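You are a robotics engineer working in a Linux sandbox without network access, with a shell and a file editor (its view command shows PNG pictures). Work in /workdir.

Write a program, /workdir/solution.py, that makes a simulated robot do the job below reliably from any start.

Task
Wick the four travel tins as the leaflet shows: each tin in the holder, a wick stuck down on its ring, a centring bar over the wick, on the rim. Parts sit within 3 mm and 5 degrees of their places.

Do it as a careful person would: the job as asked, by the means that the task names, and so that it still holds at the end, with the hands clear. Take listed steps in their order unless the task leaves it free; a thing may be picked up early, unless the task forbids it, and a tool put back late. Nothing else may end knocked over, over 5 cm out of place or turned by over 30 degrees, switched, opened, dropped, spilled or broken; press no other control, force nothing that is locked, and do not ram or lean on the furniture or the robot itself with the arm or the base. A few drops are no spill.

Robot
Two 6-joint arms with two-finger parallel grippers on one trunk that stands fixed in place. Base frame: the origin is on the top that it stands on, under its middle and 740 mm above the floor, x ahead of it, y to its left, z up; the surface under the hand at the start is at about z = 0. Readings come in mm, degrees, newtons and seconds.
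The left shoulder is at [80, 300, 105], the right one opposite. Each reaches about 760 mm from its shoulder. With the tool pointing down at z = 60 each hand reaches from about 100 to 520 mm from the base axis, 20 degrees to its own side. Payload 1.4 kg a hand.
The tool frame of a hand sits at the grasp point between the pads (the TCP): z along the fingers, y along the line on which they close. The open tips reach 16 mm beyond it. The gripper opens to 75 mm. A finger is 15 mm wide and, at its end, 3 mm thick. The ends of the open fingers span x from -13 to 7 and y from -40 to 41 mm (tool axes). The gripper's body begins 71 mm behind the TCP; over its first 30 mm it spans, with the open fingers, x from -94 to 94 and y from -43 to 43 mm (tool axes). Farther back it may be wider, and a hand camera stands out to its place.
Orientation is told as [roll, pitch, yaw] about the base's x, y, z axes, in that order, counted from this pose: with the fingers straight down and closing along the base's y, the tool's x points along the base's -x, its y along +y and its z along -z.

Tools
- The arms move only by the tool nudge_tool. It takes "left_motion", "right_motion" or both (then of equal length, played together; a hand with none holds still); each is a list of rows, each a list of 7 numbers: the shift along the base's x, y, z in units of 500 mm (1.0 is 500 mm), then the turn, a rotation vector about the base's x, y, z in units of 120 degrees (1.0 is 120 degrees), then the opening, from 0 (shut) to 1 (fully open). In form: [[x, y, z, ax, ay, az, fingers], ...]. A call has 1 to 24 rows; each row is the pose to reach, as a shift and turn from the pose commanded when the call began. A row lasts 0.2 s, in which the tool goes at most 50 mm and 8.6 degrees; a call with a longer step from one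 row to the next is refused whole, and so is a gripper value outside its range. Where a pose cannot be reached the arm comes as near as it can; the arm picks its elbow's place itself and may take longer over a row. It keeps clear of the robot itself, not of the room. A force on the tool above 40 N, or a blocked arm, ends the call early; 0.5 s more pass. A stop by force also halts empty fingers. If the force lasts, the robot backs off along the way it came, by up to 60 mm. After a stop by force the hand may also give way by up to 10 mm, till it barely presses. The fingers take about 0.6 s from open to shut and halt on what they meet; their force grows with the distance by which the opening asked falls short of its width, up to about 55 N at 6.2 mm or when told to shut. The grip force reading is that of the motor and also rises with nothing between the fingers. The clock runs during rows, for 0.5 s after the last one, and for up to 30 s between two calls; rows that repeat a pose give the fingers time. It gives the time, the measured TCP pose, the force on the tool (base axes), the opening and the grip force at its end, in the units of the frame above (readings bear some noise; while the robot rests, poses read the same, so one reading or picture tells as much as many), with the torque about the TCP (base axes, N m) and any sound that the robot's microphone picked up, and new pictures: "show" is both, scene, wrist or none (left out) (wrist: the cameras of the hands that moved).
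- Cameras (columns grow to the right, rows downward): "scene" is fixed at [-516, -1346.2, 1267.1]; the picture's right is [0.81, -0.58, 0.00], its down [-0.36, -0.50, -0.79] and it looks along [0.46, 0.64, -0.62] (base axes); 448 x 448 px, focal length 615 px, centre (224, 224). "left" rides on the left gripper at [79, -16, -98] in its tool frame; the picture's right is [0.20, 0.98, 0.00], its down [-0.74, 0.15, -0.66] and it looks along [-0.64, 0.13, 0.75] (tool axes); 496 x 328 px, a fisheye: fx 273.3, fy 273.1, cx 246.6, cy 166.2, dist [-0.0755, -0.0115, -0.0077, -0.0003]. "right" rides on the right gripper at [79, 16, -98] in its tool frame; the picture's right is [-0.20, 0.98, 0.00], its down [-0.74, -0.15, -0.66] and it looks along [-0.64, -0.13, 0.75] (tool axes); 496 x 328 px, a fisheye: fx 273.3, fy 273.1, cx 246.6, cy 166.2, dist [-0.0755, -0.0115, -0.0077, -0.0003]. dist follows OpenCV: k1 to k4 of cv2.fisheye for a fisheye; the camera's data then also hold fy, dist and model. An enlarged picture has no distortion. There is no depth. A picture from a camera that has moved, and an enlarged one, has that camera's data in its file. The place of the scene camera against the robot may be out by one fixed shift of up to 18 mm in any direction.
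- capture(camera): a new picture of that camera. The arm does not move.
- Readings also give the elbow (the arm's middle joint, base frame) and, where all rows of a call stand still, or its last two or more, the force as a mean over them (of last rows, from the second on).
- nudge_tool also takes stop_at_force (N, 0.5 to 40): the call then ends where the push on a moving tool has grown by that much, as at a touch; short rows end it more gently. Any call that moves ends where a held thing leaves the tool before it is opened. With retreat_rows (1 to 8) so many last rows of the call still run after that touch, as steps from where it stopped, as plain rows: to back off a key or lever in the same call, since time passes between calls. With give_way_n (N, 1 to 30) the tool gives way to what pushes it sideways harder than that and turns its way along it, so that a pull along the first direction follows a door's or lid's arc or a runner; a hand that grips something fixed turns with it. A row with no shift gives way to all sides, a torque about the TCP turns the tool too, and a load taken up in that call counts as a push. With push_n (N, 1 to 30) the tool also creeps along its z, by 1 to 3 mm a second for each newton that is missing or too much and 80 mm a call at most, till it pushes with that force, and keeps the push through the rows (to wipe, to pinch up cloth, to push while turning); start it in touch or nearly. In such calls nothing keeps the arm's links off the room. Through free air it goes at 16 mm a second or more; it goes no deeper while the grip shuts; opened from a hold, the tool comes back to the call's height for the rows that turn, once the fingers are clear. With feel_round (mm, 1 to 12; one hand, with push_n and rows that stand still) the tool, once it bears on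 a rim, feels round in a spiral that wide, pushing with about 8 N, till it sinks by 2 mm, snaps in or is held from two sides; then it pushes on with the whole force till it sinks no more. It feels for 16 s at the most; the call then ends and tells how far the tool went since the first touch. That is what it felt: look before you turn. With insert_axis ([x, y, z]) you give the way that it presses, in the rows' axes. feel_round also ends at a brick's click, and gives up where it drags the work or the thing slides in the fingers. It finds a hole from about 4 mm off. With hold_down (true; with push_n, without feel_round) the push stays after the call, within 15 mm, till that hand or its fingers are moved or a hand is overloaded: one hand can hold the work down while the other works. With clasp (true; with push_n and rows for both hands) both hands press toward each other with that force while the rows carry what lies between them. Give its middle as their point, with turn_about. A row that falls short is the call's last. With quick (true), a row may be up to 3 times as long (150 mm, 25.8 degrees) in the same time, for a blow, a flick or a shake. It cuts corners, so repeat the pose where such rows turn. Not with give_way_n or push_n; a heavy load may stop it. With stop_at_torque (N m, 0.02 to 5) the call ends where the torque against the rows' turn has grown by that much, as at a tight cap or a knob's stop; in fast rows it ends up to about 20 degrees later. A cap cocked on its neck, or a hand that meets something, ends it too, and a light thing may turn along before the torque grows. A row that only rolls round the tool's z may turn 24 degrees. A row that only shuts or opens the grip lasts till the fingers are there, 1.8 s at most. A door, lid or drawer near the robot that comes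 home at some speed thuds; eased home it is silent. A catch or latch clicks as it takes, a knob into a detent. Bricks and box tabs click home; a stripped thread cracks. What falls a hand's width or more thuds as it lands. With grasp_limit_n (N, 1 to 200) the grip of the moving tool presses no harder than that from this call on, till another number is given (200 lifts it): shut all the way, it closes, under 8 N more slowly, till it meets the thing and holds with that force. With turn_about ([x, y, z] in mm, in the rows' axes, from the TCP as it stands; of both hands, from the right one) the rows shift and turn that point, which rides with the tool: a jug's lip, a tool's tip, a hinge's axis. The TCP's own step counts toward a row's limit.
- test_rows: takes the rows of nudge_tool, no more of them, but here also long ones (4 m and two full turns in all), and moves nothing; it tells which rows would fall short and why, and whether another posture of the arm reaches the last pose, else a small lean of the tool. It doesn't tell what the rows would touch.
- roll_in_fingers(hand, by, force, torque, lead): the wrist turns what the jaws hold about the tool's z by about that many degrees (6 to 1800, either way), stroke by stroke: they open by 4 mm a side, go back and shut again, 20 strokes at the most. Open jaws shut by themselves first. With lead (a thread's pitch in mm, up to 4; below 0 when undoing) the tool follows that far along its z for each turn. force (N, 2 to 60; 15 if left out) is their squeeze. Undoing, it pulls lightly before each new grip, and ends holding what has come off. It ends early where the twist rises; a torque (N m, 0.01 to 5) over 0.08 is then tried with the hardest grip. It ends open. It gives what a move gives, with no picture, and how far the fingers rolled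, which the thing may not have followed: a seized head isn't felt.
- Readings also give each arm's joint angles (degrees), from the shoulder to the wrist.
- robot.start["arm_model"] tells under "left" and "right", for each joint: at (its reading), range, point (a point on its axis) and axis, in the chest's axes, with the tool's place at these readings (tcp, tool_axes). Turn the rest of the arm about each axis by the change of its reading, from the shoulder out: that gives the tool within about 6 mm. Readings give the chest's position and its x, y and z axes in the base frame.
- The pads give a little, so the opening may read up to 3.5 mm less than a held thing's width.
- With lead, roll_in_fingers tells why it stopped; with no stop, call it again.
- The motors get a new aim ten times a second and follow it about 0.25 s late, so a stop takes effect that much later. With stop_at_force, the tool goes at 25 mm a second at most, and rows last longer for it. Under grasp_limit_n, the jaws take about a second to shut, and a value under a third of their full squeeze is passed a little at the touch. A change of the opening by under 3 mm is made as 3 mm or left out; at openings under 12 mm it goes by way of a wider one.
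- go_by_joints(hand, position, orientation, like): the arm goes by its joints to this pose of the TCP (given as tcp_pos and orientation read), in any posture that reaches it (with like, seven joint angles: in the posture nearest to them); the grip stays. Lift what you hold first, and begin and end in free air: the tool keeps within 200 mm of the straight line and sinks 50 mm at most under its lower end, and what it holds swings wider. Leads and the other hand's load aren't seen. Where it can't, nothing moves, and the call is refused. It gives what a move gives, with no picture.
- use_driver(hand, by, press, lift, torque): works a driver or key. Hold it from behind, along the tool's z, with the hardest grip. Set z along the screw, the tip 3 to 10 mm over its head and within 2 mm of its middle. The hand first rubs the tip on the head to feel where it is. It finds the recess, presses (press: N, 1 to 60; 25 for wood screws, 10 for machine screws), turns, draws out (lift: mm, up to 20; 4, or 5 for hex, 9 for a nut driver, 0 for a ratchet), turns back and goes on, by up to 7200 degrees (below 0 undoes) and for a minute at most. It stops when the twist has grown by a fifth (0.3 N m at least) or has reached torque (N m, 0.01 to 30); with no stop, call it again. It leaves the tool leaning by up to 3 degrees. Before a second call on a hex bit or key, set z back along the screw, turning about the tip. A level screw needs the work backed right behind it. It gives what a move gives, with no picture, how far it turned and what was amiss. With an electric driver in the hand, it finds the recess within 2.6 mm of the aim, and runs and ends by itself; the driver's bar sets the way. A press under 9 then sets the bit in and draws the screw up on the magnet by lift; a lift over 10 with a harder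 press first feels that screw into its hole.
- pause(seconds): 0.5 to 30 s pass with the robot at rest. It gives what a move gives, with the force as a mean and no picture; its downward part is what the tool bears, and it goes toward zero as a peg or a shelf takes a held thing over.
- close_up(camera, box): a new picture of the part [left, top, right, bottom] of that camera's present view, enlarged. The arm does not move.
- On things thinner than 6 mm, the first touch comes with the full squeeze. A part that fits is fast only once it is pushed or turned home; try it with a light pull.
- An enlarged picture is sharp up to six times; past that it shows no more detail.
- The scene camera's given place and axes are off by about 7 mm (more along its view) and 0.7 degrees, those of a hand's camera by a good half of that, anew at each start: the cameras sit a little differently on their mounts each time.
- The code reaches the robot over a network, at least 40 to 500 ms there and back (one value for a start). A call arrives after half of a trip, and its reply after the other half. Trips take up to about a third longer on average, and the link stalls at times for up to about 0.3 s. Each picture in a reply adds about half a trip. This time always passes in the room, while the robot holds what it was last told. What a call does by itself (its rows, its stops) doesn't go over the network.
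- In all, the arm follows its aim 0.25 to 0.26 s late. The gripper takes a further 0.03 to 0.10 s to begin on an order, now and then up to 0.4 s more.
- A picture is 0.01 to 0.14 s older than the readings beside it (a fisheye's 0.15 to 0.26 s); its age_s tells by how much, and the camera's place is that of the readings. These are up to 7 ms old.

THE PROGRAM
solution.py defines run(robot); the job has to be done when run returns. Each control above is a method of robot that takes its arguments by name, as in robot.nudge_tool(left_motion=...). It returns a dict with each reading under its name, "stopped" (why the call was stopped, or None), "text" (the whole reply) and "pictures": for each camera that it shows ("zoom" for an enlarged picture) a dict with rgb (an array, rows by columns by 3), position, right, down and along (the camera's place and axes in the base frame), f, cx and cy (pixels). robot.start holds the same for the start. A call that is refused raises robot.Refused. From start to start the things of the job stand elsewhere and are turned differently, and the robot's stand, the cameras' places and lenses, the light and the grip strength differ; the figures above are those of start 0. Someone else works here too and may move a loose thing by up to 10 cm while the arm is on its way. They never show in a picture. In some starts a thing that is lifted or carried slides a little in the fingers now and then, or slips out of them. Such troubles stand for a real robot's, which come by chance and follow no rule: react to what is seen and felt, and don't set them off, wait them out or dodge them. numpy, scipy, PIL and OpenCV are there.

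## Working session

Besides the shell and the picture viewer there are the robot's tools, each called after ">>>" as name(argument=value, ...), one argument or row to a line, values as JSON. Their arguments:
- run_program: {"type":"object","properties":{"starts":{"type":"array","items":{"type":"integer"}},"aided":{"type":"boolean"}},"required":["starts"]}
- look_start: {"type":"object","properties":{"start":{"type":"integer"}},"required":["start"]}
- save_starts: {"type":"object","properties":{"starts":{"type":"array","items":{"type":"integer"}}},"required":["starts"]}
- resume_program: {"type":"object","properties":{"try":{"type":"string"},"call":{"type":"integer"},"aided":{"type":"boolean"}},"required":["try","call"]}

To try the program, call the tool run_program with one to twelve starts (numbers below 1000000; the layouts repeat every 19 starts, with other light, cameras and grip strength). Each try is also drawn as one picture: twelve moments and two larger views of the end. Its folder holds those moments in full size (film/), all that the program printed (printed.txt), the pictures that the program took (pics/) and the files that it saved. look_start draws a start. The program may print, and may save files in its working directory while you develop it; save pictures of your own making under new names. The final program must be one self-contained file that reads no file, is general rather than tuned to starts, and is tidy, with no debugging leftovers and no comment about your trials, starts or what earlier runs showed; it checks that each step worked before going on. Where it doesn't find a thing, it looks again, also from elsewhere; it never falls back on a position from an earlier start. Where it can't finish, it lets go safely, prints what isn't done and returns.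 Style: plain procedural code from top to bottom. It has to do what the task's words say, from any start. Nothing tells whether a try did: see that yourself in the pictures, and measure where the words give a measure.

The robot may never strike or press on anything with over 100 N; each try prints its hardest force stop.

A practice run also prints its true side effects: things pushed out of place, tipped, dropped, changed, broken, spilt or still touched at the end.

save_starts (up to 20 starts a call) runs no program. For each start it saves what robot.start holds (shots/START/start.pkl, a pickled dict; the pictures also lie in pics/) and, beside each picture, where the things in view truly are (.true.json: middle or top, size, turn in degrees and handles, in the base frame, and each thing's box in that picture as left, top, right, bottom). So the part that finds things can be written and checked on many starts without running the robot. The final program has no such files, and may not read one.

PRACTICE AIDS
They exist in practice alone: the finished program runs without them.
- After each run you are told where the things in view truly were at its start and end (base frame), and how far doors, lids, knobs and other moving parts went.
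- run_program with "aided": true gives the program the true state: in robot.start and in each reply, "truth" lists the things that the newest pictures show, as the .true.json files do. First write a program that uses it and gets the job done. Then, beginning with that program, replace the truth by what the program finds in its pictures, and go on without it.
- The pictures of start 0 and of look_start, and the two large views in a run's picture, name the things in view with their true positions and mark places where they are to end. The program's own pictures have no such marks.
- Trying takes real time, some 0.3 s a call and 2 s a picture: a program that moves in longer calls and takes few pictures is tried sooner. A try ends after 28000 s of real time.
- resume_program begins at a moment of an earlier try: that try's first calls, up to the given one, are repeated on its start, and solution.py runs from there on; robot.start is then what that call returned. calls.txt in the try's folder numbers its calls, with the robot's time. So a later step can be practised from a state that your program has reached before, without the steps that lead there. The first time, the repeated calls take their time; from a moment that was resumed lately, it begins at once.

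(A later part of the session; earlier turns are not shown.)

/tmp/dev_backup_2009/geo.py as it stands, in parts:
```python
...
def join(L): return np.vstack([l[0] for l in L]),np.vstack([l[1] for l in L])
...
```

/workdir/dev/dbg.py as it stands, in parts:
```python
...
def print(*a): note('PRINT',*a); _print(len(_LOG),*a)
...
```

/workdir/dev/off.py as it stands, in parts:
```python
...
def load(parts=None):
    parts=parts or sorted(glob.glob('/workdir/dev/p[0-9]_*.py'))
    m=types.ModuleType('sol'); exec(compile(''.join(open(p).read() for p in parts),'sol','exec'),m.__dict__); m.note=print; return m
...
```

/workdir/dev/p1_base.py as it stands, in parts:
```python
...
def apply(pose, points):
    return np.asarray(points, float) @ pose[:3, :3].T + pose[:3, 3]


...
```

```bash
cd /workdir/dev; cat p1_base.py; cat dbg.py
```

```text
"""Wick four travel tins: tins into the holder, wicks stuck down on the rings, centring bars over the wicks.

The hand cameras find the parts and guide every taking and placing. The holder's edges serve to learn by how much
the arms' readings are off. Each part is looked at after it is placed, and taken again if it is off or was lost.
"""
from itertools import combinations, product

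import cv2
import numpy as np
from scipy.ndimage import distance_transform_edt, gaussian_filter, map_coordinates
from scipy.optimize import linear_sum_assignment
from scipy.spatial.transform import Rotation

# Sizes of the parts, in mm.
HOLDER_TOP, POCKET_FLOOR, POCKET_RADIUS, POCKET_PITCH = 16.0, 6.0, 29.6, 90.0
TIN_RADIUS, TIN_HEIGHT, TIN_FLOOR, RING_INSIDE, RING_OUTSIDE = 29.25, 37.6, 4.0, 8.6, 10.05
WICK_LENGTH, WICK_RADIUS, TAB_RADIUS, TAB_TOP, PLATE_TOP = 90.0, 1.45, 7.7, 2.0, 6.0
BAR_HEIGHT, HUB_RADIUS, HOLE_RADIUS, ARM_LENGTH, ARM_HALF_WIDTH, ARM_TOP, LIP_DEPTH = 22.0, 9.0, 2.4, 35.5, 7.0, 9.0, 6.0

HANDS = ("left", "right")
JOINTS = [0, 1, 3, 4, 5, 6]
TOOL_DOWN = np.diag([-1.0, 1.0, -1.0])
FINGERTIP = (6.0, 39.0, 14.6)

WORLD = {}
ARMS = {}


class Setback(Exception):
    """A step did not work out."""


# ---------------------------------------------------------------- geometry

def turn(vector):
    """Rotation matrix of a rotation vector in degrees."""
    return Rotation.from_rotvec(vector, degrees=True).as_matrix()


def turn_vector(matrix):
    return Rotation.from_matrix(matrix).as_rotvec(degrees=True)


def frame(position=(0, 0, 0), rotation=None):
    pose = np.eye(4)
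    pose[:3, 3] = position
    if rotation is not None:
        pose[:3, :3] = rotation
    return pose


def inverse(pose):
    return frame(-pose[:3, :3].T @ pose[:3, 3], pose[:3, :3].T)


def apply(pose, points):
    return np.asarray(points, float) @ pose[:3, :3].T + pose[:3, 3]


def nudged(pose, change):
    """The pose shifted by change[:3] and turned about its own origin by change[3:6]."""
    return frame(pose[:3, 3] + change[:3], turn(change[3:6]) @ pose[:3, :3])


def shifted(pose, shift):
    return frame(pose[:3, 3] + shift, pose[:3, :3])


def difference(pose, other):
    """The change that leads from other to pose."""
    return np.r_[pose[:3, 3] - other[:3, 3], turn_vector(pose[:3, :3] @ other[:3, :3].T)]


def upright(pose, height):
    return frame([*pose[:2, 3], height], turn([0, 0, bearing(pose[:, 0])]))


def tool_pose(position, heading, tilt):
    """Fingers down, closing across the heading, their tips swung towards it by tilt."""
    return frame(position, turn([0, 0, heading]) @ turn([0, -tilt, 0]) @ TOOL_DOWN)


def wrap(angle, period=360.0):
    return (angle + period / 2) % period - period / 2


def bearing(vector):
    return np.degrees(np.arctan2(vector[1], vector[0]))


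def unit(vector):
    return vector / (np.linalg.norm(vector, axis=-1, keepdims=True) + 1e-12)


def squared_up(matrix):
    left, _, right = np.linalg.svd(matrix)
    return left @ right


# ---------------------------------------------------------------- the arms

def set_up_arm(hand):
    start = WORLD["robot"].start
    model = start["arm_model"][hand]
    chest = np.array(start["chest position"])
    side = 1.0 if hand == "right" else -1.0
    mount = squared_up([[-0.203 * side, -0.7385, -0.643], [0.9792, -0.153 * side, -0.1332 * side], [0, -0.6567, 0.7542]])
    points = np.array(model["point"])[JOINTS] + chest
    ARMS[hand] = {
        "at": np.array(model["at"])[JOINTS],
        "range": np.array(model["range"])[JOINTS],
        "points": points,
        "axes": unit(np.array(model["axis"])[JOINTS]),
        "tool": frame(model["tcp"] + chest, squared_up(np.array(model["tool_axes"]).T)),
        "base": points[0, :2],
        "nominal mount": frame([79, 16.3 * side, -98], mount),
        "mount": frame([79, 16.3 * side, -98], mount),
        "errors": USUAL_ERRORS,
        "spread": np.diag(ERROR_SIZES ** 2),
        "views": [],
        "tried": {kind: [] for kind in KINDS},
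        "opening": 1.0,
        "held": None,
        "parked": False,
    }


def forward(hand, angles):
    """Tool poses, joint axes and joint points for rows of joint angles."""
    arm = ARMS[hand]
    angles = np.atleast_2d(angles)
    poses = np.tile(np.eye(4), (len(angles), 1, 1))
    axes, points = [], []
    for axis, point, change in zip(arm["axes"], arm["points"], (angles - arm["at"]).T):
        axes.append(poses[:, :3, :3] @ axis)
        points.append(poses[:, :3, :3] @ point + poses[:, :3, 3])
        step = np.tile(np.eye(4), (len(angles), 1, 1))
        step[:, :3, :3] = turn(change[:, None] * axis)
        step[:, :3, 3] = point - step[:, :3, :3] @ point
        poses = poses @ step
    return poses @ arm["tool"], np.stack(axes, 1), np.stack(points, 1)


def joint_angles(hand, poses):
    """Joint angles for tool poses, and whether they reach them."""
    arm = ARMS[hand]
    poses = np.asarray(poses).reshape(-1, 4, 4)
    wrist = poses[:, :3, 3] + poses[:, :3, :3] @ [-44, 0, -166]
    around = np.degrees(np.arctan2(wrist[:, 1] - arm["base"][1], wrist[:, 0] - arm["base"][0]))
    heading = np.degrees(np.arctan2(-poses[:, 0, 1], poses[:, 1, 1]))
    angles = np.tile([0.0, 20, 90, 60, 90, 0], (len(poses), 1))
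    angles[:, 0] = around * arm["axes"][0, 2]
    angles[:, 5] = wrap(heading - around) * np.sign(arm["axes"][0, 2]) * -1
    for _ in range(14):
        reached, axes, points = forward(hand, angles)
        twist = np.radians(turn_vector(poses[:, :3, :3] @ reached[:, :3, :3].transpose(0, 2, 1)))
        miss = np.c_[poses[:, :3, 3] - reached[:, :3, 3], 200 * twist]
        rates = np.concatenate([np.cross(axes, reached[:, None, :3, 3] - points), 200 * axes], 2)
        step = np.degrees(np.linalg.solve(rates @ rates.transpose(0, 2, 1) + 20 * np.eye(6), rates @ miss[..., None])[..., 0])
        angles += step / np.maximum(1, np.abs(step).max(1, keepdims=True) / 25)
        angles[:, 2] = np.maximum(angles[:, 2], 12)
    return angles, np.linalg.norm(miss, axis=1) < 1


def read_pose(hand):
    now = WORLD["now"]
    rotation = Rotation.from_euler("xyz", now[hand + "_orientation"], degrees=True).as_matrix()
    return frame(now[hand + "_tcp_pos"], rotation @ TOOL_DOWN)


def read_angles(hand):
    return np.array(WORLD["now"][hand + "_joint angles"])[JOINTS]


# The readings' errors: six joint offsets, three joints' sag, the arm's place and the camera's.
ERROR_SIZES = np.array([1.0, 1.0, 1.0, 3.0, 2.5, 4.0, 0.15, 0.25, 0.4,
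                        20.0, 20.0, 3.0, 0.1, 0.15, 2.5, 4.0, 4.0, 4.0, 0.25, 0.25, 0.25])
USUAL_ERRORS = np.r_[np.zeros(6), 0.05, 0.1, 0.4, np.zeros(12)]
VIEW_SCATTER = np.array([0.7, 0.7, 0.5, 0.12, 0.12, 0.15])


def joint_offsets(hand, angles, errors):
    """By how much the joints truly stand off their readings."""
    poses, axes, points = forward(hand, angles)
    weights = [(points[:, 1] + points[:, 2]) / 2, (points[:, 2] + points[:, 3]) / 2, points[:, 4],
               poses[:, :3, 3] + poses[:, :3, :3] @ [-40, 0, -120]]
    offsets = np.tile(errors[:6], (len(poses), 1))
    for joint in (1, 2, 3):
        for centre, mass in list(zip(weights, (1.2, 1.0, 0.6, 0.8)))[joint - 1:]:
            moment = np.cross(centre - points[:, joint], [0, 0, -0.00981 * mass])
            offsets[:, joint] += errors[5 + joint] * (moment * axes[:, joint]).sum(1)
    return offsets


def base_shift(hand, errors):
    base = frame([*ARMS[hand]["base"], 0])
    return nudged(base, errors[9:15]) @ inverse(base)


def correction(hand, angles, errors):
    """The transforms that take the read tool pose to the true one, for rows of joint angles."""
    return true_poses(hand, angles, errors) @ np.linalg.inv(forward(hand, angles)[0])


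def camera_mount(hand, errors):
    return nudged(ARMS[hand]["nominal mount"], errors[15:21])


def true_pose(hand):
    return correction(hand, read_angles(hand), ARMS[hand]["errors"])[0] @ read_pose(hand)


def true_poses(hand, angles, errors):
    return base_shift(hand, errors) @ forward(hand, angles + joint_offsets(hand, angles, errors))[0]


def base_of(hand):
    return apply(base_shift(hand, ARMS[hand]["errors"]), [*ARMS[hand]["base"], 0])


def posture(hand, poses):
    """Joint readings for true tool poses, and for each the degrees left to the nearest joint limit."""
    arm = ARMS[hand]
    angles, reached = joint_angles(hand, inverse(base_shift(hand, arm["errors"])) @ poses)
    angles -= joint_offsets(hand, angles, arm["errors"])
    margin = np.minimum(angles - arm["range"][:, 0], arm["range"][:, 1] - angles)
    margin[:, 2] = np.minimum(margin[:, 2], (angles[:, 2] - 28) / 2)
    return angles, np.where(reached, margin.min(1), -30)


def reading_for(hand, pose):
    """What the tool's pose has to read for the tool to be at this true pose."""
    return inverse(correction(hand, posture(hand, pose)[0], ARMS[hand]["errors"])[0]) @ pose


def model_cameras(hand, views, errors):
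    angles = np.array([view["angles"] for view in views])
    return correction(hand, angles, errors) @ np.array([view["read"] for view in views]) @ camera_mount(hand, errors)


def camera_rates(hand, views):
    """The modelled camera poses of the views, and how they change with each of the errors."""
    errors = ARMS[hand]["errors"]
    cameras = model_cameras(hand, views, errors)
    rates = np.zeros((len(views), 6, len(errors)))
    for k in range(len(errors)):
        moved = model_cameras(hand, views, errors + 0.01 * np.eye(len(errors))[k])
        rates[:, :3, k] = (moved[:, :3, 3] - cameras[:, :3, 3]) / 0.01
        rates[:, 3:, k] = turn_vector(moved[:, :3, :3] @ cameras[:, :3, :3].transpose(0, 2, 1)) / 0.01
    return cameras, rates


def calibrate(hand):
    """Fit the arm's errors to all views in which the holder told where the camera was."""
    arm = ARMS[hand]
    for _ in range(3):
        normal = np.diag(ERROR_SIZES ** -2.0)
        pull = normal @ (USUAL_ERRORS - arm["errors"])
        if arm["views"]:
            for view, camera, rates in zip(arm["views"], *camera_rates(hand, arm["views"])):
                weight = np.linalg.inv(view["spread"] + np.diag(VIEW_SCATTER ** 2))
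                miss = difference(view["camera"], camera)
                weight = weight / (1 + (miss @ weight @ miss / 30 if view.get("used") else 0))
                normal += rates.T @ weight @ rates
                pull += rates.T @ weight @ miss
                view["used"] = True
        if "tips" in arm:
            def tip_places(errors):
                return apply(inverse(camera_mount(hand, errors)), fingertips()).ravel()
            rates = np.array([tip_places(arm["errors"] + step) - tip_places(arm["errors"] - step)
                              for step in 0.01 * np.eye(len(pull))]).T / 0.02
            normal += rates.T @ rates / 0.1
            pull += rates.T @ (arm["tips"].ravel() - tip_places(arm["errors"])) / 0.1
        arm["spread"] = np.linalg.inv(normal)
        arm["errors"] = arm["errors"] + arm["spread"] @ pull
    arm["mount"] = camera_mount(hand, arm["errors"])


def fingertips():
    return np.array([FINGERTIP, FINGERTIP]) * [[1, -1, 1], [1, 1, 1]]


def call(name, **arguments):
    """Use one of the robot's controls and keep its readings."""
    robot = WORLD["robot"]
    try:
        reply = getattr(robot, name)(**arguments)
    except robot.Refused as refusal:
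        raise Setback(f"{name} was refused ({refusal})") from refusal
    if "left_tcp_pos" in reply:
        WORLD["now"] = reply
    return reply


def play(hand, readings, shut_rows=0, **options):
    """One call that takes the tool's reading through these poses, from the one it has, with the fingers shut for some first rows."""
    here = read_pose(hand)
    readings = [*between(here, readings[0], 48, 8.4)[:-1], *readings][:24]
    rows = [[*(change[:3] / 500), *(change[3:] / 120), 0 if row < shut_rows else ARMS[hand]["opening"]]
            for row, change in enumerate(difference(reading, here) for reading in readings)]
    reply = call("nudge_tool", **{hand + "_motion": np.round(rows, 6).tolist()}, **options)
    held = ARMS[hand]["held"]
    if held:
        before, held["pose"] = held["pose"], true_pose(hand) @ held["grip"]
        if not grips(hand, held):
            back = (before - held["pose"])[:3, 3]
            held["pose"] = upright(shifted(held["pose"], back * min(0.5, 60 / (np.linalg.norm(back) + 1))), 0)
            ARMS[hand]["held"] = None
            for bar in (thing for thing in WORLD["things"] if thing["kind"] == "bar" and thing["pocket"] is not None):
                bar["astray"] |= np.linalg.norm((bar["pose"] - held["pose"])[:2, 3]) < 160
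            raise Setback(f"the {held['kind']} slipped out of the fingers")
    if reply["stopped"] and "stop_at_force" not in options:
        raise Setback(f"the {hand} hand was stopped on its way")
    return reply


def grips(hand, thing):
    """Whether the fingers stand as far apart as they do on such a thing."""
    least, most = KINDS[thing["kind"]]["width"]
    return (0.4 if thing["fallen"] else least) < WORLD["now"][hand + "_opening"] < most


def between(start, goal, step, angle=7):
    """Poses on the straight way to the goal, at most step mm and angle degrees apart."""
    change = difference(goal, start)
    count = int(max(1, np.ceil(np.linalg.norm(change[:3]) / step), np.ceil(np.linalg.norm(change[3:]) / angle)))
    return [nudged(start, change * (k + 1) / count) for k in range(count)]


def follow(hand, readings, **options):
    while True:
        reply = play(hand, readings[:14], **options)
        readings = readings[14:]
        if reply["stopped"] or not len(readings):
            return reply


def move(hand, goal, step=30, **options):
    """Go straight to a true pose."""
    return follow(hand, between(read_pose(hand), reading_for(hand, goal), step), **options)


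def settle(hand, goal, within=0.8):
    """Go to a true pose, and make up for what the soft joints fall short."""
    for _ in range(4):
        miss = difference(goal, true_pose(hand))
        if np.linalg.norm(miss * [1, 1, 0.4, 1, 1, 0.6]) < within:
            return
        move(hand, goal)


def set_fingers(hand, width, **options):
    if ARMS[hand]["opening"] != width / 75:
        ARMS[hand]["opening"] = width / 75
        play(hand, [read_pose(hand)] * 2, **options)


# ---------------------------------------------------------------- pictures

def pixels(view, points):
    """Where points given in the camera's frame lie in the picture."""
    x, y, z = np.moveaxis(np.asarray(points, float), -1, 0)
    if view.get("model") == "fisheye":
        radius = np.hypot(x, y) + 1e-9
        angle = np.minimum(np.arctan2(radius, z), 1.3)
        scale = angle * np.polyval([*view["dist"][::-1], 1], angle ** 2) / radius
    else:
        scale = 1 / np.maximum(z, 1e-3)
    return np.stack([view["cx"] + view["f"] * scale * x, view["cy"] + view.get("fy", view["f"]) * scale * y], -1)


def project(view, points):
    return pixels(view, apply(inverse(view["camera"]), points))


def rays(view, places):
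    """Unit directions in the camera's frame through places of the picture."""
    flat = (np.asarray(places, float) - [view["cx"], view["cy"]]) / [view["f"], view.get("fy", view["f"])]
    if view.get("model") != "fisheye":
        return unit(np.concatenate([flat, np.ones_like(flat[..., :1])], -1))
    bent = angle = np.linalg.norm(flat, axis=-1, keepdims=True)
    for _ in range(8):
        angle = np.minimum(bent / np.polyval([*view["dist"][::-1], 1], angle ** 2), 1.3)
    return np.concatenate([np.sin(angle) * unit(flat), np.cos(angle)], -1)


def on_level(view, places, height):
    """The points at this height that the places of the picture show."""
    camera = view["camera"]
    ways = rays(view, places) @ camera[:3, :3].T
    return camera[:3, 3] + ways * (height - camera[2, 3]) / np.minimum(ways[..., 2:], -0.02)


def sample(image, places):
    return map_coordinates(image, [places[..., 1] - 0.5, places[..., 0] - 0.5], order=1, mode="nearest")


def in_picture(view, places, border=0):
    height, width = view["rgb"].shape[:2]
    return ((places > border) & (places < [width - border, height - border])).all(-1)


def as_view(hand, picture):
    view = dict(picture, hand=hand, angles=read_angles(hand), read=read_pose(hand), opening=WORLD["now"][hand + "_opening"])
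    view["camera"] = true_pose(hand) @ ARMS[hand]["mount"]
    view["image"] = gaussian_filter(picture["rgb"].astype(np.float32), (0.6, 0.6, 0))
    return view


def look(hand):
    return as_view(hand, call("capture", camera=hand)["pictures"][hand])


def look_closer(hand, points, border=8):
    """An enlarged picture that holds these points."""
    lens = WORLD["robot"].start["pictures"][hand]
    size = np.array(lens["rgb"].shape[1::-1])
    places = pixels(lens, apply(inverse(true_pose(hand) @ ARMS[hand]["mount"]), points))
    half = np.clip(np.ptp(places, axis=0).max() / 2 + border, 42, size[1] / 2 - 1)
    middle = np.clip((places.min(0) + places.max(0)) / 2, half, size - half)
    corners = [int(value) for value in np.r_[middle - half, middle + half]]
    return as_view(hand, call("close_up", camera=hand, box=corners)["pictures"]["zoom"])


import pickle as _pk, traceback as _tb, time as _time
np.set_printoptions(suppress=True,linewidth=200,precision=1)
_LOG=[]; _NOTES=[]; _VIEWS=[]
_call=call
def call(name, **a):
    r=_call(name, **a)
    _LOG.append((name,a,{k:v for k,v in r.items() if k not in('pictures','arm_model')}))
    if r.get('stopped') and 'stop_at_force' not in a: note('STOPPED',r['stopped'])
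    extra=[l for l in r['text'].split('\n') if not l.startswith(('left_','right_','chest','clock','stop')) and 'joints allow' not in l and l.strip()]
    if extra and name=='nudge_tool': note('TEXT',extra)
    return r
_RECS=[]
def note(*a):
    if isinstance(a[-1],dict): _RECS.append(dict(a[-1],tag=a[0],args=a[1:-1],n=len(_LOG),v=len(_VIEWS)-1,truth=_LOG[-1][2].get('truth'))); a=a[:-1]
    _NOTES.append(f"{len(_LOG)} v{len(_VIEWS)-1} t{WORLD['now']['clock']:.0f} "+' '.join(f'{x:.2f}' if isinstance(x,float) else str(x) for x in a))
_as_view=as_view
def as_view(hand,picture):
    WORLD['hand']=hand; v=_as_view(hand,picture); v['n']=len(_LOG)
    d={k:x for k,x in v.items() if k!='image'}; d['mount']=ARMS[hand]['mount'].copy(); d['errors']=ARMS[hand]['errors'].copy(); d['things']=[dict(t) for t in WORLD['things']]
    d['rgb']=cv2.imencode('.png',v['rgb'])[1]
    _VIEWS.append(d)
    return v
_print=print
def print(*a): note('PRINT',*a); _print(len(_LOG),*a)
_run=run
def run(robot):
    t0=_time.process_time()
    try: _run(robot)
    except Exception: print(_tb.format_exc()[-700:])
    finally:
        _print('clock',WORLD['now']['clock'],'calls',len(_LOG),'views',len(_VIEWS),'cpu',round(_time.process_time()-t0))
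        open('notes.txt','w').write('\n'.join(_NOTES)+'\n')
        _pk.dump(dict(log=_LOG,recs=_RECS,views=_VIEWS,arms={h:{k:v for k,v in a.items() if k!='views'} for h,a in ARMS.items()},world={k:v for k,v in WORLD.items() if k not in('robot','now')}),open('log.pkl','wb'))
```

```bash
cd /workdir/dev; cat an3.py; cat tr.py; cat var7.py; cat var6.py
```

```text
import json,pickle,sys,glob,numpy as np
from scipy.spatial.transform import Rotation as R
from scipy.stats import mannwhitneyu
rows=[]
for d in sorted(sum((glob.glob('../runs/'+a+'_*') for a in sys.argv[1:]),[])):
    try: TT=json.load(open(d+'/trials.json'))
    except FileNotFoundError: continue
    D=pickle.load(open(d+'/log.pkl','rb')); L=D['log']; prev={}
    for t in TT:
        b=t.get('tm',t['t1']); 
        if None in b[:2] or t['v'] in('N','ctl'): continue
        ok=abs(b[1]-b[0])<2; calls=[(n,ar,r) for n,ar,r in L[t['n0']:t['n1']] if n=='nudge_tool']
        h='left' if 'left_motion' in calls[-1][1] else 'right'
        js=[i for i,c in enumerate(calls) if c[2][h+'_opening']<6]
        if not js: continue
        j=min(max(js),len(calls)-3 if t['v']=='K' else 99); p,q,c0=calls[j][2],calls[j+1][2],calls[0][2]
        yaw=R.from_euler('z',p[h+'_orientation'][2],degrees=True).inv()
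        F=yaw.apply(p[h+'_wrist_force']); T=yaw.apply(p[h+'_ft_torque']); rel=yaw.apply(np.array(q[h+'_tcp_pos'])-p[h+'_tcp_pos']); mv=yaw.apply(np.array(p[h+'_tcp_pos'])-c0[h+'_tcp_pos'])
        si=[r for r in D['recs'] if r['tag']=='sits' and r['kind']=='wick' and t['n0']<r['n']<=t['n1']]
        if not si: continue
        si=si[-1]; e=yaw.apply(si['args'][1]); ln=yaw.apply(np.degrees(si['pose'][:3,2]))
        pr=[r for r in D['recs'] if r['tag']=='press' and r['n']==t['n0']]; e0=yaw.apply(pr[-1]['args'][0][:3]) if pr else np.full(3,np.nan)
        Fm=max(c[2][h+'_wrist_force'][2] for c in calls)
        f=dict(run=d[8:11],ok=ok,v=t['v'],d=t.get('d',0),S=int(d[-3:]),res=b[1]-b[0],t0=t['t0'],off=np.hypot(*e[:2]),Fz=F[2],Fm=Fm,ff=p[h+'_finger_force'],op=p[h+'_opening'],left=h=='left',prev=prev.get(t['index'],0.5),k=t['k'],index=t['index'],relz=rel[2],mvz=mv[2],
          F=F,T=T,rel=rel,mv=mv,e=e,e0=e0,ln=ln,ori=np.array(p[h+'_orientation']),pos=np.array(p[h+'_tcp_pos']),J=np.array(p[h+'_joint angles']),dJ=np.array(p[h+'_joint angles'])-c0[h+'_joint angles'],dJ2=np.array(q[h+'_joint angles'])-p[h+'_joint angles'],offs=t['offs'],n0=t['n0'],n1=t['n1'],t1=t['t1'],t=t)
        rows.append(f); prev[t['index']]=ok
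pickle.dump(rows,open('/tmp/rows3.pkl','wb'))
import pickle,sys
# tr.py run from to name : calls with truth of things by name
D=pickle.load(open(f'../runs/{sys.argv[1]}/log.pkl','rb')); a,b=int(sys.argv[2]),int(sys.argv[3]); nm=sys.argv[4] if len(sys.argv)>4 else None
N={}
for l in open(f'../runs/{sys.argv[1]}/notes.txt'): N.setdefault(int(l.split()[0]),[]).append(l.rstrip().split(' ',1)[1][:150])
last=set()
for i in range(a-1,min(b,len(D['log']))):
    n,ar,r=D['log'][i]
    h='left' if 'left_motion' in ar else 'right'
    if n=='nudge_tool' and '-q' not in sys.argv: print(i+1,h[0],len(ar[h+'_motion']),r[h+'_tcp_pos'],r[h+'_orientation'],r[h+'_opening'],'F',r[h+'_wrist_force'][2],(r['stopped'] or '')[16:70])
    if nm and r.get('truth'):
        cur={(tuple(int(x) for x in t['centre']),int(t['yaw']),t['tilt']) for t in r['truth'] if nm in t['name']}
        if cur-last: print(i+1,'   truth',*sorted(cur-last))
        last|=cur
    for l in N.get(i+1,[]): print(i+1,'  ',l)
NTRIALS=20
_o=int(_rng.integers(3))
def choose(k): return dict(v='KUK'[(k+_o)%3])
def method(hand,w,place,tool,index):
    v=VAR['v']
    def ramp(depth,n,**k): return play(hand,[shifted(read_pose(hand),[0,0,-z]) for z in np.linspace(0,depth,n+1)[1:]],**k)[hand+'_wrist_force'][2]
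    if v=='K':
        move(hand,shifted(tool,[0,0,36])); set_fingers(hand,0,grasp_limit_n=30)
        for gap in (8,3):
            inspect(hand,w,index); w['pocket']=index; top=apply(w['pose'],[0,0,WICK_LENGTH]); note('top',dict(kind='wick',pose=w['pose'],place=place,tool=true_pose(hand)))
            goal=frame(top+[0,0,3],tool[:3,:3])@frame([-2,0,-15.5]); settle(hand,goal,0.6)
        F=[]
        for _ in range(5):
            F.append(round(float(play(hand,[shifted(read_pose(hand),[0,0,-z]) for z in (1,2,3,3)])[hand+'_wrist_force'][2]),1))
            if F[-1]>7: break
        VAR['F']=F; VAR['tip']=(apply(true_pose(hand),[2,0,15.5])-top).round(1).tolist(); VAR['view']=len(_VIEWS); look_closer(hand,apply(w['pose'],cylinder(10,0,100)))
        ramp(-10,4)
    if v=='U':
        settle(hand,shifted(tool,[0,0,17]),0.7); ARMS[hand]['opening']=0; play(hand,[read_pose(hand)]*3,grasp_limit_n=8); VAR['F']=[float(ramp(6,8))]
        if VAR['F'][0]<7: VAR['F'].append(float(ramp(4,5)))
        set_fingers(hand,24)
NTRIALS=26
def choose(k): return dict(v='V',d=round(_rng.uniform(1,4.5),1)) if _rng.random()<0.5 else dict(v='W',d=round(_rng.uniform(1.9,2.9),2))
def method(hand,w,place,tool,index):
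    v=VAR['v']
    def ramp(depth,n,**k): play(hand,[shifted(read_pose(hand),[0,0,-z]) for z in [*np.linspace(0,depth,n+1)[1:],depth,depth,depth]],**k)
    if v=='V':
        ARMS[hand]['opening']=0; play(hand,[read_pose(hand)]*6,grasp_limit_n=4); ramp(VAR['d'],5)
    else:
        ARMS[hand]['opening']=VAR['d']/75; play(hand,[read_pose(hand)]*6,grasp_limit_n=200); ramp(7,10)
    set_fingers(hand,24)
```

```bash
cd /workdir/dev; export OMP_NUM_THREADS=1 OPENBLAS_NUM_THREADS=1; cat > an5.py <<'E'
import json,pickle,sys,glob,numpy as np
from scipy.spatial.transform import Rotation as R
np.set_printoptions(suppress=True,linewidth=220,precision=1)
rows=[]
for d in sorted(sum((glob.glob('../runs/'+a+'_*') for a in sys.argv[1:]),[])):
    try: TT=json.load(open(d+'/trials.json'))
    except FileNotFoundError: continue
    D=pickle.load(open(d+'/log.pkl','rb')); L=D['log']
    for t in TT:
        b=t['t1']
        if None in b[:2] or t['v'] in('N','ctl'): continue
        ok=abs(b[1]-b[0])<2; calls=[(n,ar,r) for n,ar,r in L[t['n0']:t['n1']] if n=='nudge_tool']
        h='left' if 'left_motion' in calls[-1][1] else 'right'
        rel=[i for i,c in enumerate(calls) if c[1].get(h+'_motion') and c[1][h+'_motion'][0][6]==0 and c[1][h+'_motion'][-1][6]>0]
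        if not rel: continue
        j=rel[-1]; i=j
        while calls[i-1][1][h+'_motion'][-1][6]==0: i-=1
        seq=calls[i-1:j+2]; yaw=R.from_euler('z',seq[0][2][h+'_orientation'][2],degrees=True).inv(); p0=np.array(seq[0][2][h+'_tcp_pos'])
        S=[dict(p=yaw.apply(np.array(c[2][h+'_tcp_pos'])-p0),F=yaw.apply(c[2][h+'_wrist_force']),T=yaw.apply(c[2][h+'_ft_torque']),op=c[2][h+'_opening'],ff=c[2][h+'_finger_force'],t=c[2]['clock'],ori=np.array(c[2][h+'_orientation']),stop=c[2]['stopped']) for c in seq]
        si=[r for r in D['recs'] if r['tag']=='sits' and r['kind']=='wick' and t['n0']<r['n']<=t['n1']]
        e=[yaw.apply(s['args'][1]) for s in si]; ln=[yaw.apply(np.degrees(s['pose'][:3,2])) for s in si]
        rows.append(dict(t,ok=ok,S=int(d[-3:]),seq=S,e=e,ln=ln,run=d[8:11],z0=p0[2]))
pickle.dump(rows,open('/tmp/rows5.pkl','wb'))
E
python3 an5.py 051; python3 - <<'E'
import pickle,numpy as np
np.set_printoptions(suppress=True,linewidth=250,precision=1)
rows=pickle.load(open('/tmp/rows5.pkl','rb'))
for r in rows:
    if r['S'] in (173,177,180) or not r['ok']:
        s=r['seq']
        print('ok' if r['ok'] else 'XX',r['S'],r['v'],r['index'],'L' if r['loosened'] else '-','e',r['e'][-1][:2],'|',' '.join(f"[{x['p'][0]:.1f} {x['p'][1]:.1f} {x['p'][2]:.1f} F{x['F'][0]:.0f},{x['F'][1]:.0f},{x['F'][2]:.0f} o{x['op']:.1f}]" for x in s[1:-1]))
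E
```

```text
XX 160 B 1 - e [-2.   1.1] | [0.4 0.0 -1.0 F0,0,-1 o1.5] [-1.2 0.7 -7.5 F0,0,0 o23.6]
XX 163 B 3 L e [ 0.7 -0.4] | [-0.7 0.1 0.6 F0,-1,0 o2.0] [0.9 -0.5 -3.8 F-1,-0,1 o24.0]
XX 167 A 3 - e [-1.1  1.3] | [-0.1 -0.5 -0.5 F0,1,-0 o1.6] [-1.4 -1.0 -1.6 F1,-1,10 o1.6] [-2.6 -1.1 -10.9 F0,0,-0 o23.4]
ok 173 B 0 L e [-0.4  1.4] | [-0.1 -0.7 0.0 F-0,1,-1 o1.9] [-1.2 -1.3 -6.5 F-0,1,0 o24.1]
XX 173 B 1 L e [-0.8  1.1] | [-0.1 0.2 0.0 F-1,1,0 o1.9] [-1.2 0.7 -6.7 F-0,-0,-0 o24.4]
ok 173 A 2 - e [ 0.9 -0. ] | [0.1 -0.0 -0.5 F0,0,1 o1.9] [0.8 -0.2 -2.0 F0,-1,12 o1.9] [0.4 0.5 -8.8 F-0,-0,0 o24.1]
ok 173 A 3 L e [ 0.1 -0.5] | [0.1 0.1 -0.7 F1,0,0 o1.9] [0.0 0.7 -2.0 F1,1,8 o1.9] [-0.2 -0.1 -8.4 F-1,-1,1 o24.1]
ok 173 A 0 - e [ 0.8 -0.8] | [0.2 -0.2 -0.3 F-0,-0,1 o1.9] [-0.2 0.6 -2.1 F0,1,11 o1.9] [0.0 0.1 -9.8 F0,1,0 o24.1]
ok 173 A 1 L e [-0.7 -0.4] | [-0.3 -0.3 -0.3 F0,1,-0 o1.9] [-0.9 -1.0 -3.1 F1,-0,12 o1.9] [-0.6 -0.8 -11.4 F-1,1,-1 o23.7]
XX 173 B 2 L e [0.6 0.2] | [0.7 0.7 -0.3 F-0,0,-0 o1.5] [-1.1 1.8 -7.9 F-0,-0,-0 o23.7]
ok 173 B 3 L e [-0.3  0.2] | [0.6 0.2 -0.9 F0,-0,1 o1.9] [1.2 0.8 -6.4 F-1,-0,1 o24.1]
ok 173 B 0 L e [-0.6  1.5] | [-0.1 1.1 -0.1 F0,-0,1 o1.5] [-1.3 0.6 -6.8 F-0,-1,1 o23.7]
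ok 173 B 1 - e [0.4 0.5] | [-0.3 -0.6 -0.5 F-0,0,0 o1.9] [-0.8 -0.4 -6.8 F-1,0,0 o24.1]
XX 173 A 2 L e [-1.2 -1.6] | [-0.3 -0.1 -0.1 F1,0,-0 o1.5] [-0.7 0.4 -1.4 F1,-1,9 o1.5] [-0.4 0.8 -8.2 F1,-0,0 o23.7]
ok 173 A 3 L e [-0.9  0.1] | [-0.3 -0.6 0.6 F-0,-1,1 o1.9] [-0.4 -0.5 -0.4 F1,-0,8 o1.9] [-0.9 0.4 -8.2 F0,-1,0 o24.1]
XX 173 A 0 - e [-0.4  0.5] | [-0.0 0.2 -0.2 F-1,-0,-0 o1.9] [0.9 0.8 -1.6 F1,1,10 o1.9] [0.5 0.2 -10.2 F-0,0,-1 o23.7]
ok 173 A 1 L e [-1.1 -0.2] | [0.3 0.1 0.3 F-0,1,-0 o1.9] [-0.0 -1.2 -1.4 F1,-0,10 o1.9] [-0.4 -0.6 -10.0 F1,0,2 o24.4]
ok 173 A 2 L e [-0.6 -1.4] | [-0.3 -0.2 0.2 F0,-0,-1 o1.9] [-0.0 -0.8 -1.1 F-0,-0,9 o1.9] [-0.7 0.2 -8.3 F-0,0,-0 o24.1]
XX 173 A 3 L e [-0.4  0.4] | [0.6 0.2 0.0 F0,-0,-0 o1.9] [-0.4 -0.2 -1.1 F0,-1,6 o1.9] [-0.7 0.2 -4.0 F0,-0,13 o1.9] [-1.5 1.9 -12.4 F0,0,-0 o24.1]
ok 173 B 0 L e [ 0.7 -0.5] | [-0.1 0.2 0.7 F1,1,1 o1.9] [-0.6 -0.8 -4.8 F0,1,0 o24.1]
ok 173 B 1 L e [-0.6 -1.8] | [-0.1 0.1 -0.2 F1,1,-0 o1.1] [-0.7 0.6 -6.9 F-1,1,-0 o24.1]
ok 173 B 2 - e [-0.   1.5] | [-0.6 -0.5 0.6 F0,1,-1 o1.9] [-1.1 0.4 -6.7 F-0,1,1 o24.1]
ok 173 B 3 L e [-0.9  0.6] | [-0.1 -0.1 0.1 F0,-0,0 o1.9] [-0.7 0.2 -6.5 F-1,1,-0 o24.1]
XX 177 A 0 L e [ 0.6 -0.3] | [0.6 0.6 0.1 F0,-1,1 o2.0] [1.1 0.6 -1.2 F-1,-0,11 o2.0] [0.6 -1.6 -9.0 F-1,-0,0 o24.4]
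ok 177 B 1 - e [-0.5  0.5] | [-0.3 -0.1 -0.1 F1,0,-0 o2.0] [-1.4 -0.1 -5.2 F-0,0,-0 o24.1]
ok 177 A 2 L e [-0.2 -2.2] | [-0.3 -0.0 -0.2 F-0,0,0 o1.4] [-0.7 -0.1 -1.4 F1,-0,10 o1.4] [-1.5 0.8 -9.1 F-0,-0,0 o23.5]
ok 177 B 3 L e [-0.7  1.2] | [0.1 -0.4 0.0 F-1,0,1 o2.0] [-1.5 0.1 -7.3 F-1,0,1 o24.1]
ok 177 A 0 - e [-0.2 -1. ] | [-0.8 -0.1 -0.3 F1,-0,-0 o2.0] [-1.7 0.6 -1.3 F1,0,10 o2.0] [-1.8 -1.0 -8.5 F-0,0,1 o24.1]
ok 177 A 2 - e [0.7 0.2] | [-0.5 -0.7 -0.1 F-0,-0,-0 o2.0] [-0.0 -0.6 -1.3 F0,-0,8 o2.0] [-1.7 -0.5 -9.0 F-1,-0,0 o24.1]
XX 177 A 0 L e [-0.6 -0.7] | [-0.3 -0.3 -0.7 F-0,0,0 o2.0] [-0.8 -0.5 -1.9 F0,0,12 o2.0] [-1.3 -1.6 -10.1 F0,-1,1 o24.4]
ok 177 A 1 - e [-0.5  0.8] | [0.0 0.2 0.0 F1,0,1 o1.7] [0.5 -0.1 -0.8 F0,0,13 o1.7] [-1.2 -0.0 -9.5 F0,1,0 o23.8]
ok 177 B 2 - e [-0.9 -0.7] | [-0.1 0.2 -0.5 F0,1,-0 o2.0] [0.3 1.0 -5.3 F-1,-0,1 o24.1]
ok 177 B 1 L e [-0.4  0.7] | [-0.2 -0.8 -0.1 F0,-1,0 o1.7] [-1.1 -0.4 -5.4 F1,0,1 o23.8]
ok 177 B 1 L e [0.6 1.4] | [-0.8 0.5 -0.2 F1,0,0 o1.7] [-2.2 1.7 -5.6 F0,-0,-1 o23.8]
XX 180 A 0 L e [ 0.9 -0.4] | [-0.3 0.5 -0.2 F1,0,-0 o2.0] [-0.7 0.9 -2.0 F0,0,15 o2.0] [-1.7 -1.3 -11.0 F-0,-0,1 o23.6]
ok 180 A 1 L e [-0.5 -0.4] | [-0.1 0.2 0.1 F-0,0,-0 o2.0] [-0.1 0.1 -1.1 F0,-0,10 o2.0] [-0.4 1.7 -8.4 F0,1,0 o24.1]
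ok 180 B 2 - e [-0.7 -0.6] | [-0.3 -0.0 -0.6 F-1,1,-0 o1.4] [-2.2 1.4 -7.5 F-1,1,0 o23.6]
XX 180 A 0 L e [0.2 0.7] | [0.0 0.2 0.0 F1,0,-2 o2.0] [-0.9 0.9 -1.9 F-1,1,12 o2.0] [-1.5 -0.3 -8.6 F-1,-0,-0 o24.1]
XX 180 A 1 - e [-0.9 -0.5] | [-0.3 0.1 -0.1 F0,0,-0 o2.0] [0.9 0.1 -2.0 F0,-0,10 o2.0] [-0.9 0.6 -9.9 F-0,0,1 o24.3]
ok 180 A 2 L e [-0.   0.9] | [0.2 0.1 -0.1 F0,-0,-1 o2.0] [-0.4 -0.4 -1.7 F1,0,10 o2.0] [-1.5 0.3 -8.0 F-1,1,1 o24.1]
ok 180 A 0 - e [0. 1.] | [-0.3 -0.8 0.0 F1,0,1 o2.0] [0.0 -0.7 -2.6 F-0,0,10 o2.0] [-0.8 0.9 -10.4 F0,1,-0 o24.1]
ok 180 A 1 - e [ 0.4 -0.5] | [0.4 0.4 0.1 F-1,1,-0 o2.0] [1.0 -0.4 -1.3 F0,-0,9 o2.0] [0.4 0.3 -9.2 F0,0,1 o24.1]
ok 180 B 2 L e [0.5 0.2] | [-0.6 0.2 0.1 F0,1,0 o2.0] [-0.8 1.2 -5.2 F-0,-0,1 o23.9]
ok 180 A 0 L e [ 0.3 -2.2] | [0.4 0.8 -0.1 F0,0,0 o1.4] [-0.1 1.4 -1.0 F1,-1,9 o1.4] [-0.4 0.5 -8.4 F1,-0,0 o24.5]
ok 180 A 1 L e [1.  1.2] | [-0.1 -0.2 -0.1 F-0,0,-0 o1.3] [-0.2 -0.9 -1.8 F0,1,12 o2.0] [0.0 0.5 -8.6 F-0,0,1 o24.1]
ok 180 B 2 L e [ 0.8 -0.1] | [-0.3 -0.5 0.6 F-0,-0,-1 o2.0] [-0.6 0.8 -6.4 F-0,0,1 o23.9]
ok 180 B 2 L e [ 1.2 -0.6] | [-0.6 -0.2 -0.7 F0,1,1 o2.0] [-0.2 0.9 -5.6 F-0,-0,1 o23.9]
```

```bash
cd /workdir/dev; export OMP_NUM_THREADS=1 OPENBLAS_NUM_THREADS=1; cat > an6.py <<'E'
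import json,pickle,sys,glob,numpy as np
from scipy.spatial.transform import Rotation as R
np.set_printoptions(suppress=True,linewidth=220,precision=1)
for d in sorted(sum((glob.glob('../runs/'+a+'_*') for a in sys.argv[2:]),[])):
    try: TT=json.load(open(d+'/trials.json'))
    except FileNotFoundError: continue
    D=pickle.load(open(d+'/log.pkl','rb')); L=D['log']
    for t in TT:
        b=t['t1']
        if None in b[:2] or t['v'] not in sys.argv[1]: continue
        ok=abs(b[1]-b[0])<2; calls=[(n,ar,r) for n,ar,r in L[t['n0']:t['n1']] if n=='nudge_tool']
        h='left' if 'left_motion' in calls[-1][1] else 'right'
        js=[i for i,c in enumerate(calls) if c[1].get('grasp_limit_n')==8]
        if not js: continue
        seq=calls[js[0]:js[0]+4]; yaw=R.from_euler('z',seq[0][2][h+'_orientation'][2],degrees=True).inv(); p0=np.array(seq[0][2][h+'_tcp_pos'])
        out=[]; c0=calls[js[0]-1][2]['clock']
        for c in seq:
            p=yaw.apply(np.array(c[2][h+'_tcp_pos'])-p0); F=yaw.apply(c[2][h+'_wrist_force'])
            out.append(f"[{p[0]:.1f} {p[1]:.1f} {p[2]:.1f} F{F[2]:.0f} o{c[2][h+'_opening']:.1f} g{c[2][h+'_finger_force']:.0f} dt{c[2]['clock']-c0:.1f}]"); c0=c[2]['clock']
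            if c[2][h+'_opening']>10: break
        print('ok' if ok else 'XX',d[-3:],t['v'],*out)
E
python3 an6.py U 050
```

```text
ok 160 U [0.0 0.0 0.0 F-0 o1.5 g20 dt2.5] [-0.7 -0.7 -1.6 F15 o1.5 g21 dt2.2] [-1.1 1.2 -4.5 F1 o23.6 g0 dt1.2]
ok 160 U [0.0 0.0 0.0 F-1 o1.9 g8 dt3.0] [-0.2 -0.1 -1.1 F11 o1.9 g8 dt2.2] [-1.0 0.7 -4.1 F1 o23.9 g0 dt1.2]
ok 160 U [0.0 0.0 0.0 F-0 o1.9 g8 dt3.0] [0.4 -1.6 -1.6 F9 o1.9 g9 dt2.2] [-0.3 -0.7 -5.4 F1 o23.9 g0 dt1.2]
ok 160 U [0.0 0.0 0.0 F0 o1.9 g8 dt2.4] [0.2 0.0 -2.3 F11 o1.9 g8 dt2.2] [-0.3 0.7 -5.0 F0 o23.9 g0 dt1.2]
ok 160 U [0.0 0.0 0.0 F-0 o1.9 g10 dt2.7] [-0.3 -1.0 -1.5 F12 o1.9 g9 dt2.2] [-1.1 0.1 -4.2 F0 o23.9 g0 dt1.2]
ok 160 U [0.0 0.0 0.0 F0 o1.9 g9 dt2.7] [-0.0 -0.5 -2.3 F14 o2.3 g10 dt2.2] [-0.6 0.8 -5.2 F0 o23.9 g0 dt1.3]
ok 160 U [0.0 0.0 0.0 F-0 o1.9 g8 dt2.9] [0.5 -0.5 -1.3 F11 o1.9 g9 dt2.2] [0.2 0.0 -5.0 F-1 o23.9 g0 dt1.2]
ok 163 U [0.0 0.0 0.0 F-0 o2.0 g8 dt3.1] [0.9 0.2 -1.7 F8 o2.0 g9 dt2.5] [0.4 0.2 -4.2 F1 o24.0 g0 dt1.5]
ok 163 U [0.0 0.0 0.0 F-0 o2.0 g9 dt3.2] [0.3 0.1 -1.7 F9 o2.2 g9 dt2.5] [-0.7 1.6 -4.4 F-0 o24.0 g0 dt1.5]
ok 163 U [0.0 0.0 0.0 F2 o2.0 g9 dt3.1] [0.3 0.3 -2.0 F11 o2.0 g9 dt2.5] [-0.3 -0.3 -4.2 F0 o24.0 g0 dt1.5]
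ok 163 U [0.0 0.0 0.0 F0 o2.0 g8 dt3.2] [0.1 -0.8 -2.3 F9 o2.0 g8 dt2.5] [-0.5 -0.8 -5.2 F0 o24.0 g0 dt1.5]
ok 163 U [0.0 0.0 0.0 F0 o1.8 g9 dt2.8] [0.2 -0.4 -2.6 F9 o2.0 g8 dt2.5] [-0.8 0.6 -5.0 F1 o24.0 g0 dt1.5]
ok 163 U [0.0 0.0 0.0 F-0 o2.0 g9 dt3.2] [-0.2 -0.0 -2.2 F9 o2.0 g9 dt2.6] [-0.5 -0.4 -4.4 F0 o24.0 g0 dt1.6]
ok 164 U [0.0 0.0 0.0 F-0 o1.9 g9 dt2.9] [0.2 -0.1 -2.5 F11 o1.9 g9 dt2.2] [-0.3 0.0 -5.2 F0 o24.0 g0 dt1.1]
ok 164 U [0.0 0.0 0.0 F-0 o1.9 g10 dt2.4] [0.3 0.1 -1.6 F12 o1.9 g9 dt2.2] [-0.5 -0.7 -4.1 F0 o24.0 g0 dt1.5]
ok 164 U [0.0 0.0 0.0 F0 o1.9 g9 dt2.8] [0.4 -0.7 -1.7 F10 o1.9 g9 dt2.2] [-0.9 0.2 -5.6 F-0 o24.0 g0 dt1.2]
ok 164 U [0.0 0.0 0.0 F0 o1.9 g9 dt2.8] [-0.1 -1.2 -1.5 F11 o1.9 g9 dt2.2] [-0.5 -0.2 -5.4 F-1 o24.0 g0 dt1.2]
ok 164 U [0.0 0.0 0.0 F0 o1.9 g9 dt2.8] [0.1 -0.4 -2.9 F10 o1.9 g9 dt2.2] [-0.4 -0.7 -5.3 F0 o24.0 g0 dt1.2]
ok 164 U [0.0 0.0 0.0 F-0 o1.9 g9 dt2.8] [0.1 0.6 -2.1 F12 o1.9 g10 dt2.2] [-0.5 -0.4 -5.1 F0 o24.0 g0 dt1.2]
ok 164 U [0.0 0.0 0.0 F0 o1.9 g9 dt2.9] [0.4 0.3 -1.8 F9 o1.9 g9 dt2.1] [-0.7 1.2 -5.7 F-0 o24.0 g0 dt1.2]
ok 167 U [0.0 0.0 0.0 F1 o2.0 g9 dt2.5] [0.1 -0.8 -1.3 F10 o2.0 g9 dt2.4] [-0.4 -0.2 -3.9 F1 o24.2 g0 dt1.2]
ok 167 U [0.0 0.0 0.0 F0 o2.0 g9 dt3.0] [0.0 0.3 -1.8 F11 o2.0 g9 dt2.3] [-0.7 1.3 -4.9 F1 o23.8 g0 dt1.3]
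ok 167 U [0.0 0.0 0.0 F-0 o1.6 g19 dt2.3] [-1.0 0.0 -1.5 F13 o1.6 g19 dt2.3] [-1.4 -1.2 -4.4 F0 o23.8 g0 dt1.5]
ok 167 U [0.0 0.0 0.0 F1 o2.0 g9 dt2.5] [0.3 0.5 -1.8 F10 o2.0 g9 dt2.3] [0.8 0.4 -6.4 F0 o24.2 g0 dt1.3]
ok 167 U [0.0 0.0 0.0 F-0 o2.0 g9 dt2.5] [0.2 0.4 -2.4 F12 o2.0 g10 dt2.3] [0.7 0.7 -6.6 F2 o24.2 g0 dt1.3]
ok 167 U [0.0 0.0 0.0 F0 o2.0 g9 dt3.0] [0.2 -0.3 -1.5 F11 o2.0 g10 dt2.3] [1.2 0.1 -4.1 F-0 o24.2 g0 dt1.3]
ok 171 U [0.0 0.0 0.0 F-0 o1.9 g9 dt3.0] [-0.1 -0.5 -2.7 F10 o2.2 g9 dt2.2] [-0.8 0.2 -6.2 F-0 o24.1 g0 dt1.3]
ok 171 U [0.0 0.0 0.0 F1 o2.2 g6 dt2.2] [-0.2 -0.8 -3.3 F9 o2.2 g7 dt2.3] [-0.6 -0.6 -3.2 F0 o24.1 g0 dt1.6]
XX 171 U [0.0 0.0 0.0 F1 o1.9 g9 dt3.0] [-0.2 0.3 -2.8 F13 o2.2 g10 dt2.2] [-0.3 0.2 -2.0 F0 o24.1 g0 dt2.1]
ok 171 U [0.0 0.0 0.0 F0 o1.9 g8 dt3.0] [0.0 -0.5 -1.7 F11 o1.9 g8 dt2.2] [0.1 -0.3 -4.5 F1 o24.1 g0 dt1.2]
ok 171 U [0.0 0.0 0.0 F0 o1.9 g8 dt2.9] [-0.4 -0.7 -1.8 F8 o1.9 g8 dt2.3] [-0.6 0.6 -4.7 F1 o23.7 g0 dt1.2]
XX 171 U [0.0 0.0 0.0 F0 o0.0 g18 dt2.5] [0.0 0.3 -5.5 F-0 o0.0 g17 dt2.2] [-0.1 0.9 -9.6 F1 o0.0 g18 dt1.7] [0.4 0.8 -9.5 F-0 o24.1 g0 dt1.2]
XX 173 U [0.0 0.0 0.0 F-0 o1.9 g8 dt2.8] [0.7 -0.3 -1.9 F12 o1.9 g9 dt2.2] [0.3 -0.9 -1.1 F-0 o24.1 g0 dt2.0]
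XX 173 U [0.0 0.0 0.0 F1 o1.9 g9 dt2.4] [-0.6 -1.7 -2.6 F11 o2.2 g9 dt2.2] [-0.8 -1.6 -1.6 F0 o24.1 g0 dt2.0]
ok 173 U [0.0 0.0 0.0 F-0 o1.9 g9 dt2.9] [-0.3 0.9 -1.3 F6 o1.9 g9 dt2.1] [0.0 0.8 -3.5 F13 o2.2 g9 dt1.6] [-1.6 0.0 -10.3 F-1 o24.1 g0 dt1.1]
XX 173 U [0.0 0.0 0.0 F0 o1.9 g8 dt2.8] [-0.7 -1.6 -2.7 F10 o1.9 g9 dt2.2] [-0.8 -1.9 -1.5 F-0 o24.1 g0 dt2.0]
XX 173 U [0.0 0.0 0.0 F-0 o0.0 g0 dt2.2] [0.1 0.2 -5.3 F1 o0.0 g0 dt2.1] [0.3 0.4 -9.3 F-0 o0.0 g0 dt1.6] [-0.1 -0.0 -10.4 F-0 o24.1 g0 dt1.1]
XX 173 U [0.0 0.0 0.0 F-0 o1.9 g8 dt2.4] [0.4 -0.4 -1.7 F11 o1.9 g8 dt2.1] [0.2 -0.1 -0.4 F-0 o24.1 g0 dt2.0]
XX 173 U [0.0 0.0 0.0 F0 o1.9 g9 dt2.3] [-0.8 0.5 -1.4 F7 o1.9 g9 dt2.2] [-1.3 0.3 -4.9 F1 o24.1 g0 dt1.1]
ok 176 U [0.0 0.0 0.0 F1 o2.0 g9 dt3.0] [-0.0 -0.2 -2.9 F12 o2.0 g10 dt2.3] [-0.0 -0.7 -7.4 F1 o24.0 g0 dt1.3]
ok 176 U [0.0 0.0 0.0 F1 o1.8 g9 dt3.0] [0.0 0.5 -1.4 F10 o1.8 g10 dt2.3] [-0.5 -0.1 -5.3 F-0 o23.8 g0 dt1.3]
ok 176 U [0.0 0.0 0.0 F0 o2.0 g10 dt3.0] [-0.2 -0.2 -2.0 F10 o2.0 g10 dt2.3] [-0.6 0.7 -4.9 F0 o24.0 g0 dt1.4]
ok 176 U [0.0 0.0 0.0 F0 o2.0 g9 dt3.0] [-0.8 -0.9 -1.9 F12 o2.0 g10 dt2.3] [-1.5 -0.0 -5.0 F1 o24.0 g0 dt1.3]
ok 176 U [0.0 0.0 0.0 F1 o1.8 g9 dt2.9] [0.5 -0.0 -1.5 F5 o1.8 g9 dt2.3] [0.1 -0.0 -3.0 F10 o1.8 g9 dt1.8] [-1.2 -0.9 -7.3 F1 o23.8 g0 dt1.2]
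ok 177 U [0.0 0.0 0.0 F-1 o2.0 g9 dt2.9] [0.5 0.4 -2.2 F11 o2.0 g10 dt2.3] [0.2 0.4 -1.3 F0 o24.1 g0 dt2.3]
XX 177 U [0.0 0.0 0.0 F-0 o1.4 g36 dt2.6] [-0.2 0.5 -1.2 F9 o1.4 g36 dt2.4] [-0.2 0.1 -0.3 F-0 o24.4 g0 dt2.2]
ok 178 U [0.0 0.0 0.0 F0 o1.9 g8 dt2.4] [0.6 -0.5 -3.5 F10 o1.9 g9 dt2.2] [0.2 1.2 -5.3 F1 o24.0 g0 dt1.2]
ok 178 U [0.0 0.0 0.0 F1 o1.9 g8 dt2.9] [-0.6 -0.4 -3.1 F10 o1.9 g8 dt2.2] [0.1 0.1 -5.1 F1 o24.0 g0 dt1.5]
XX 178 U [0.0 0.0 0.0 F-0 o0.0 g11 dt2.5] [-0.2 -1.0 -5.1 F-0 o0.0 g10 dt2.2] [-0.2 -1.3 -8.9 F-1 o0.0 g11 dt1.5] [-0.1 -1.2 -8.9 F-0 o24.0 g0 dt1.2]
ok 178 U [0.0 0.0 0.0 F-0 o1.9 g9 dt2.7] [-0.2 -0.6 -1.8 F10 o1.9 g9 dt2.2] [-0.3 -0.4 -4.9 F1 o24.0 g0 dt1.2]
ok 178 U [0.0 0.0 0.0 F1 o1.9 g9 dt2.4] [-0.2 -0.3 -2.2 F10 o1.9 g9 dt2.3] [-1.3 0.5 -5.0 F-0 o24.0 g0 dt1.2]
ok 178 U [0.0 0.0 0.0 F-0 o1.9 g9 dt2.7] [-0.4 -0.4 -2.3 F10 o1.9 g9 dt2.2] [-1.0 0.8 -5.3 F2 o24.0 g0 dt1.2]
ok 179 U [0.0 0.0 0.0 F-0 o2.0 g9 dt2.5] [-0.2 -0.7 -2.6 F12 o2.2 g9 dt2.2] [-1.1 -0.2 -5.7 F1 o24.1 g0 dt1.3]
ok 179 U [0.0 0.0 0.0 F-1 o2.0 g9 dt2.8] [-0.2 -1.4 -2.1 F12 o2.0 g10 dt2.2] [-0.9 -0.1 -5.7 F1 o23.9 g0 dt1.3]
ok 179 U [0.0 0.0 0.0 F0 o2.0 g9 dt2.8] [0.8 1.1 -1.3 F12 o2.0 g9 dt2.3] [1.0 -0.9 -4.9 F1 o23.9 g0 dt1.2]
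```

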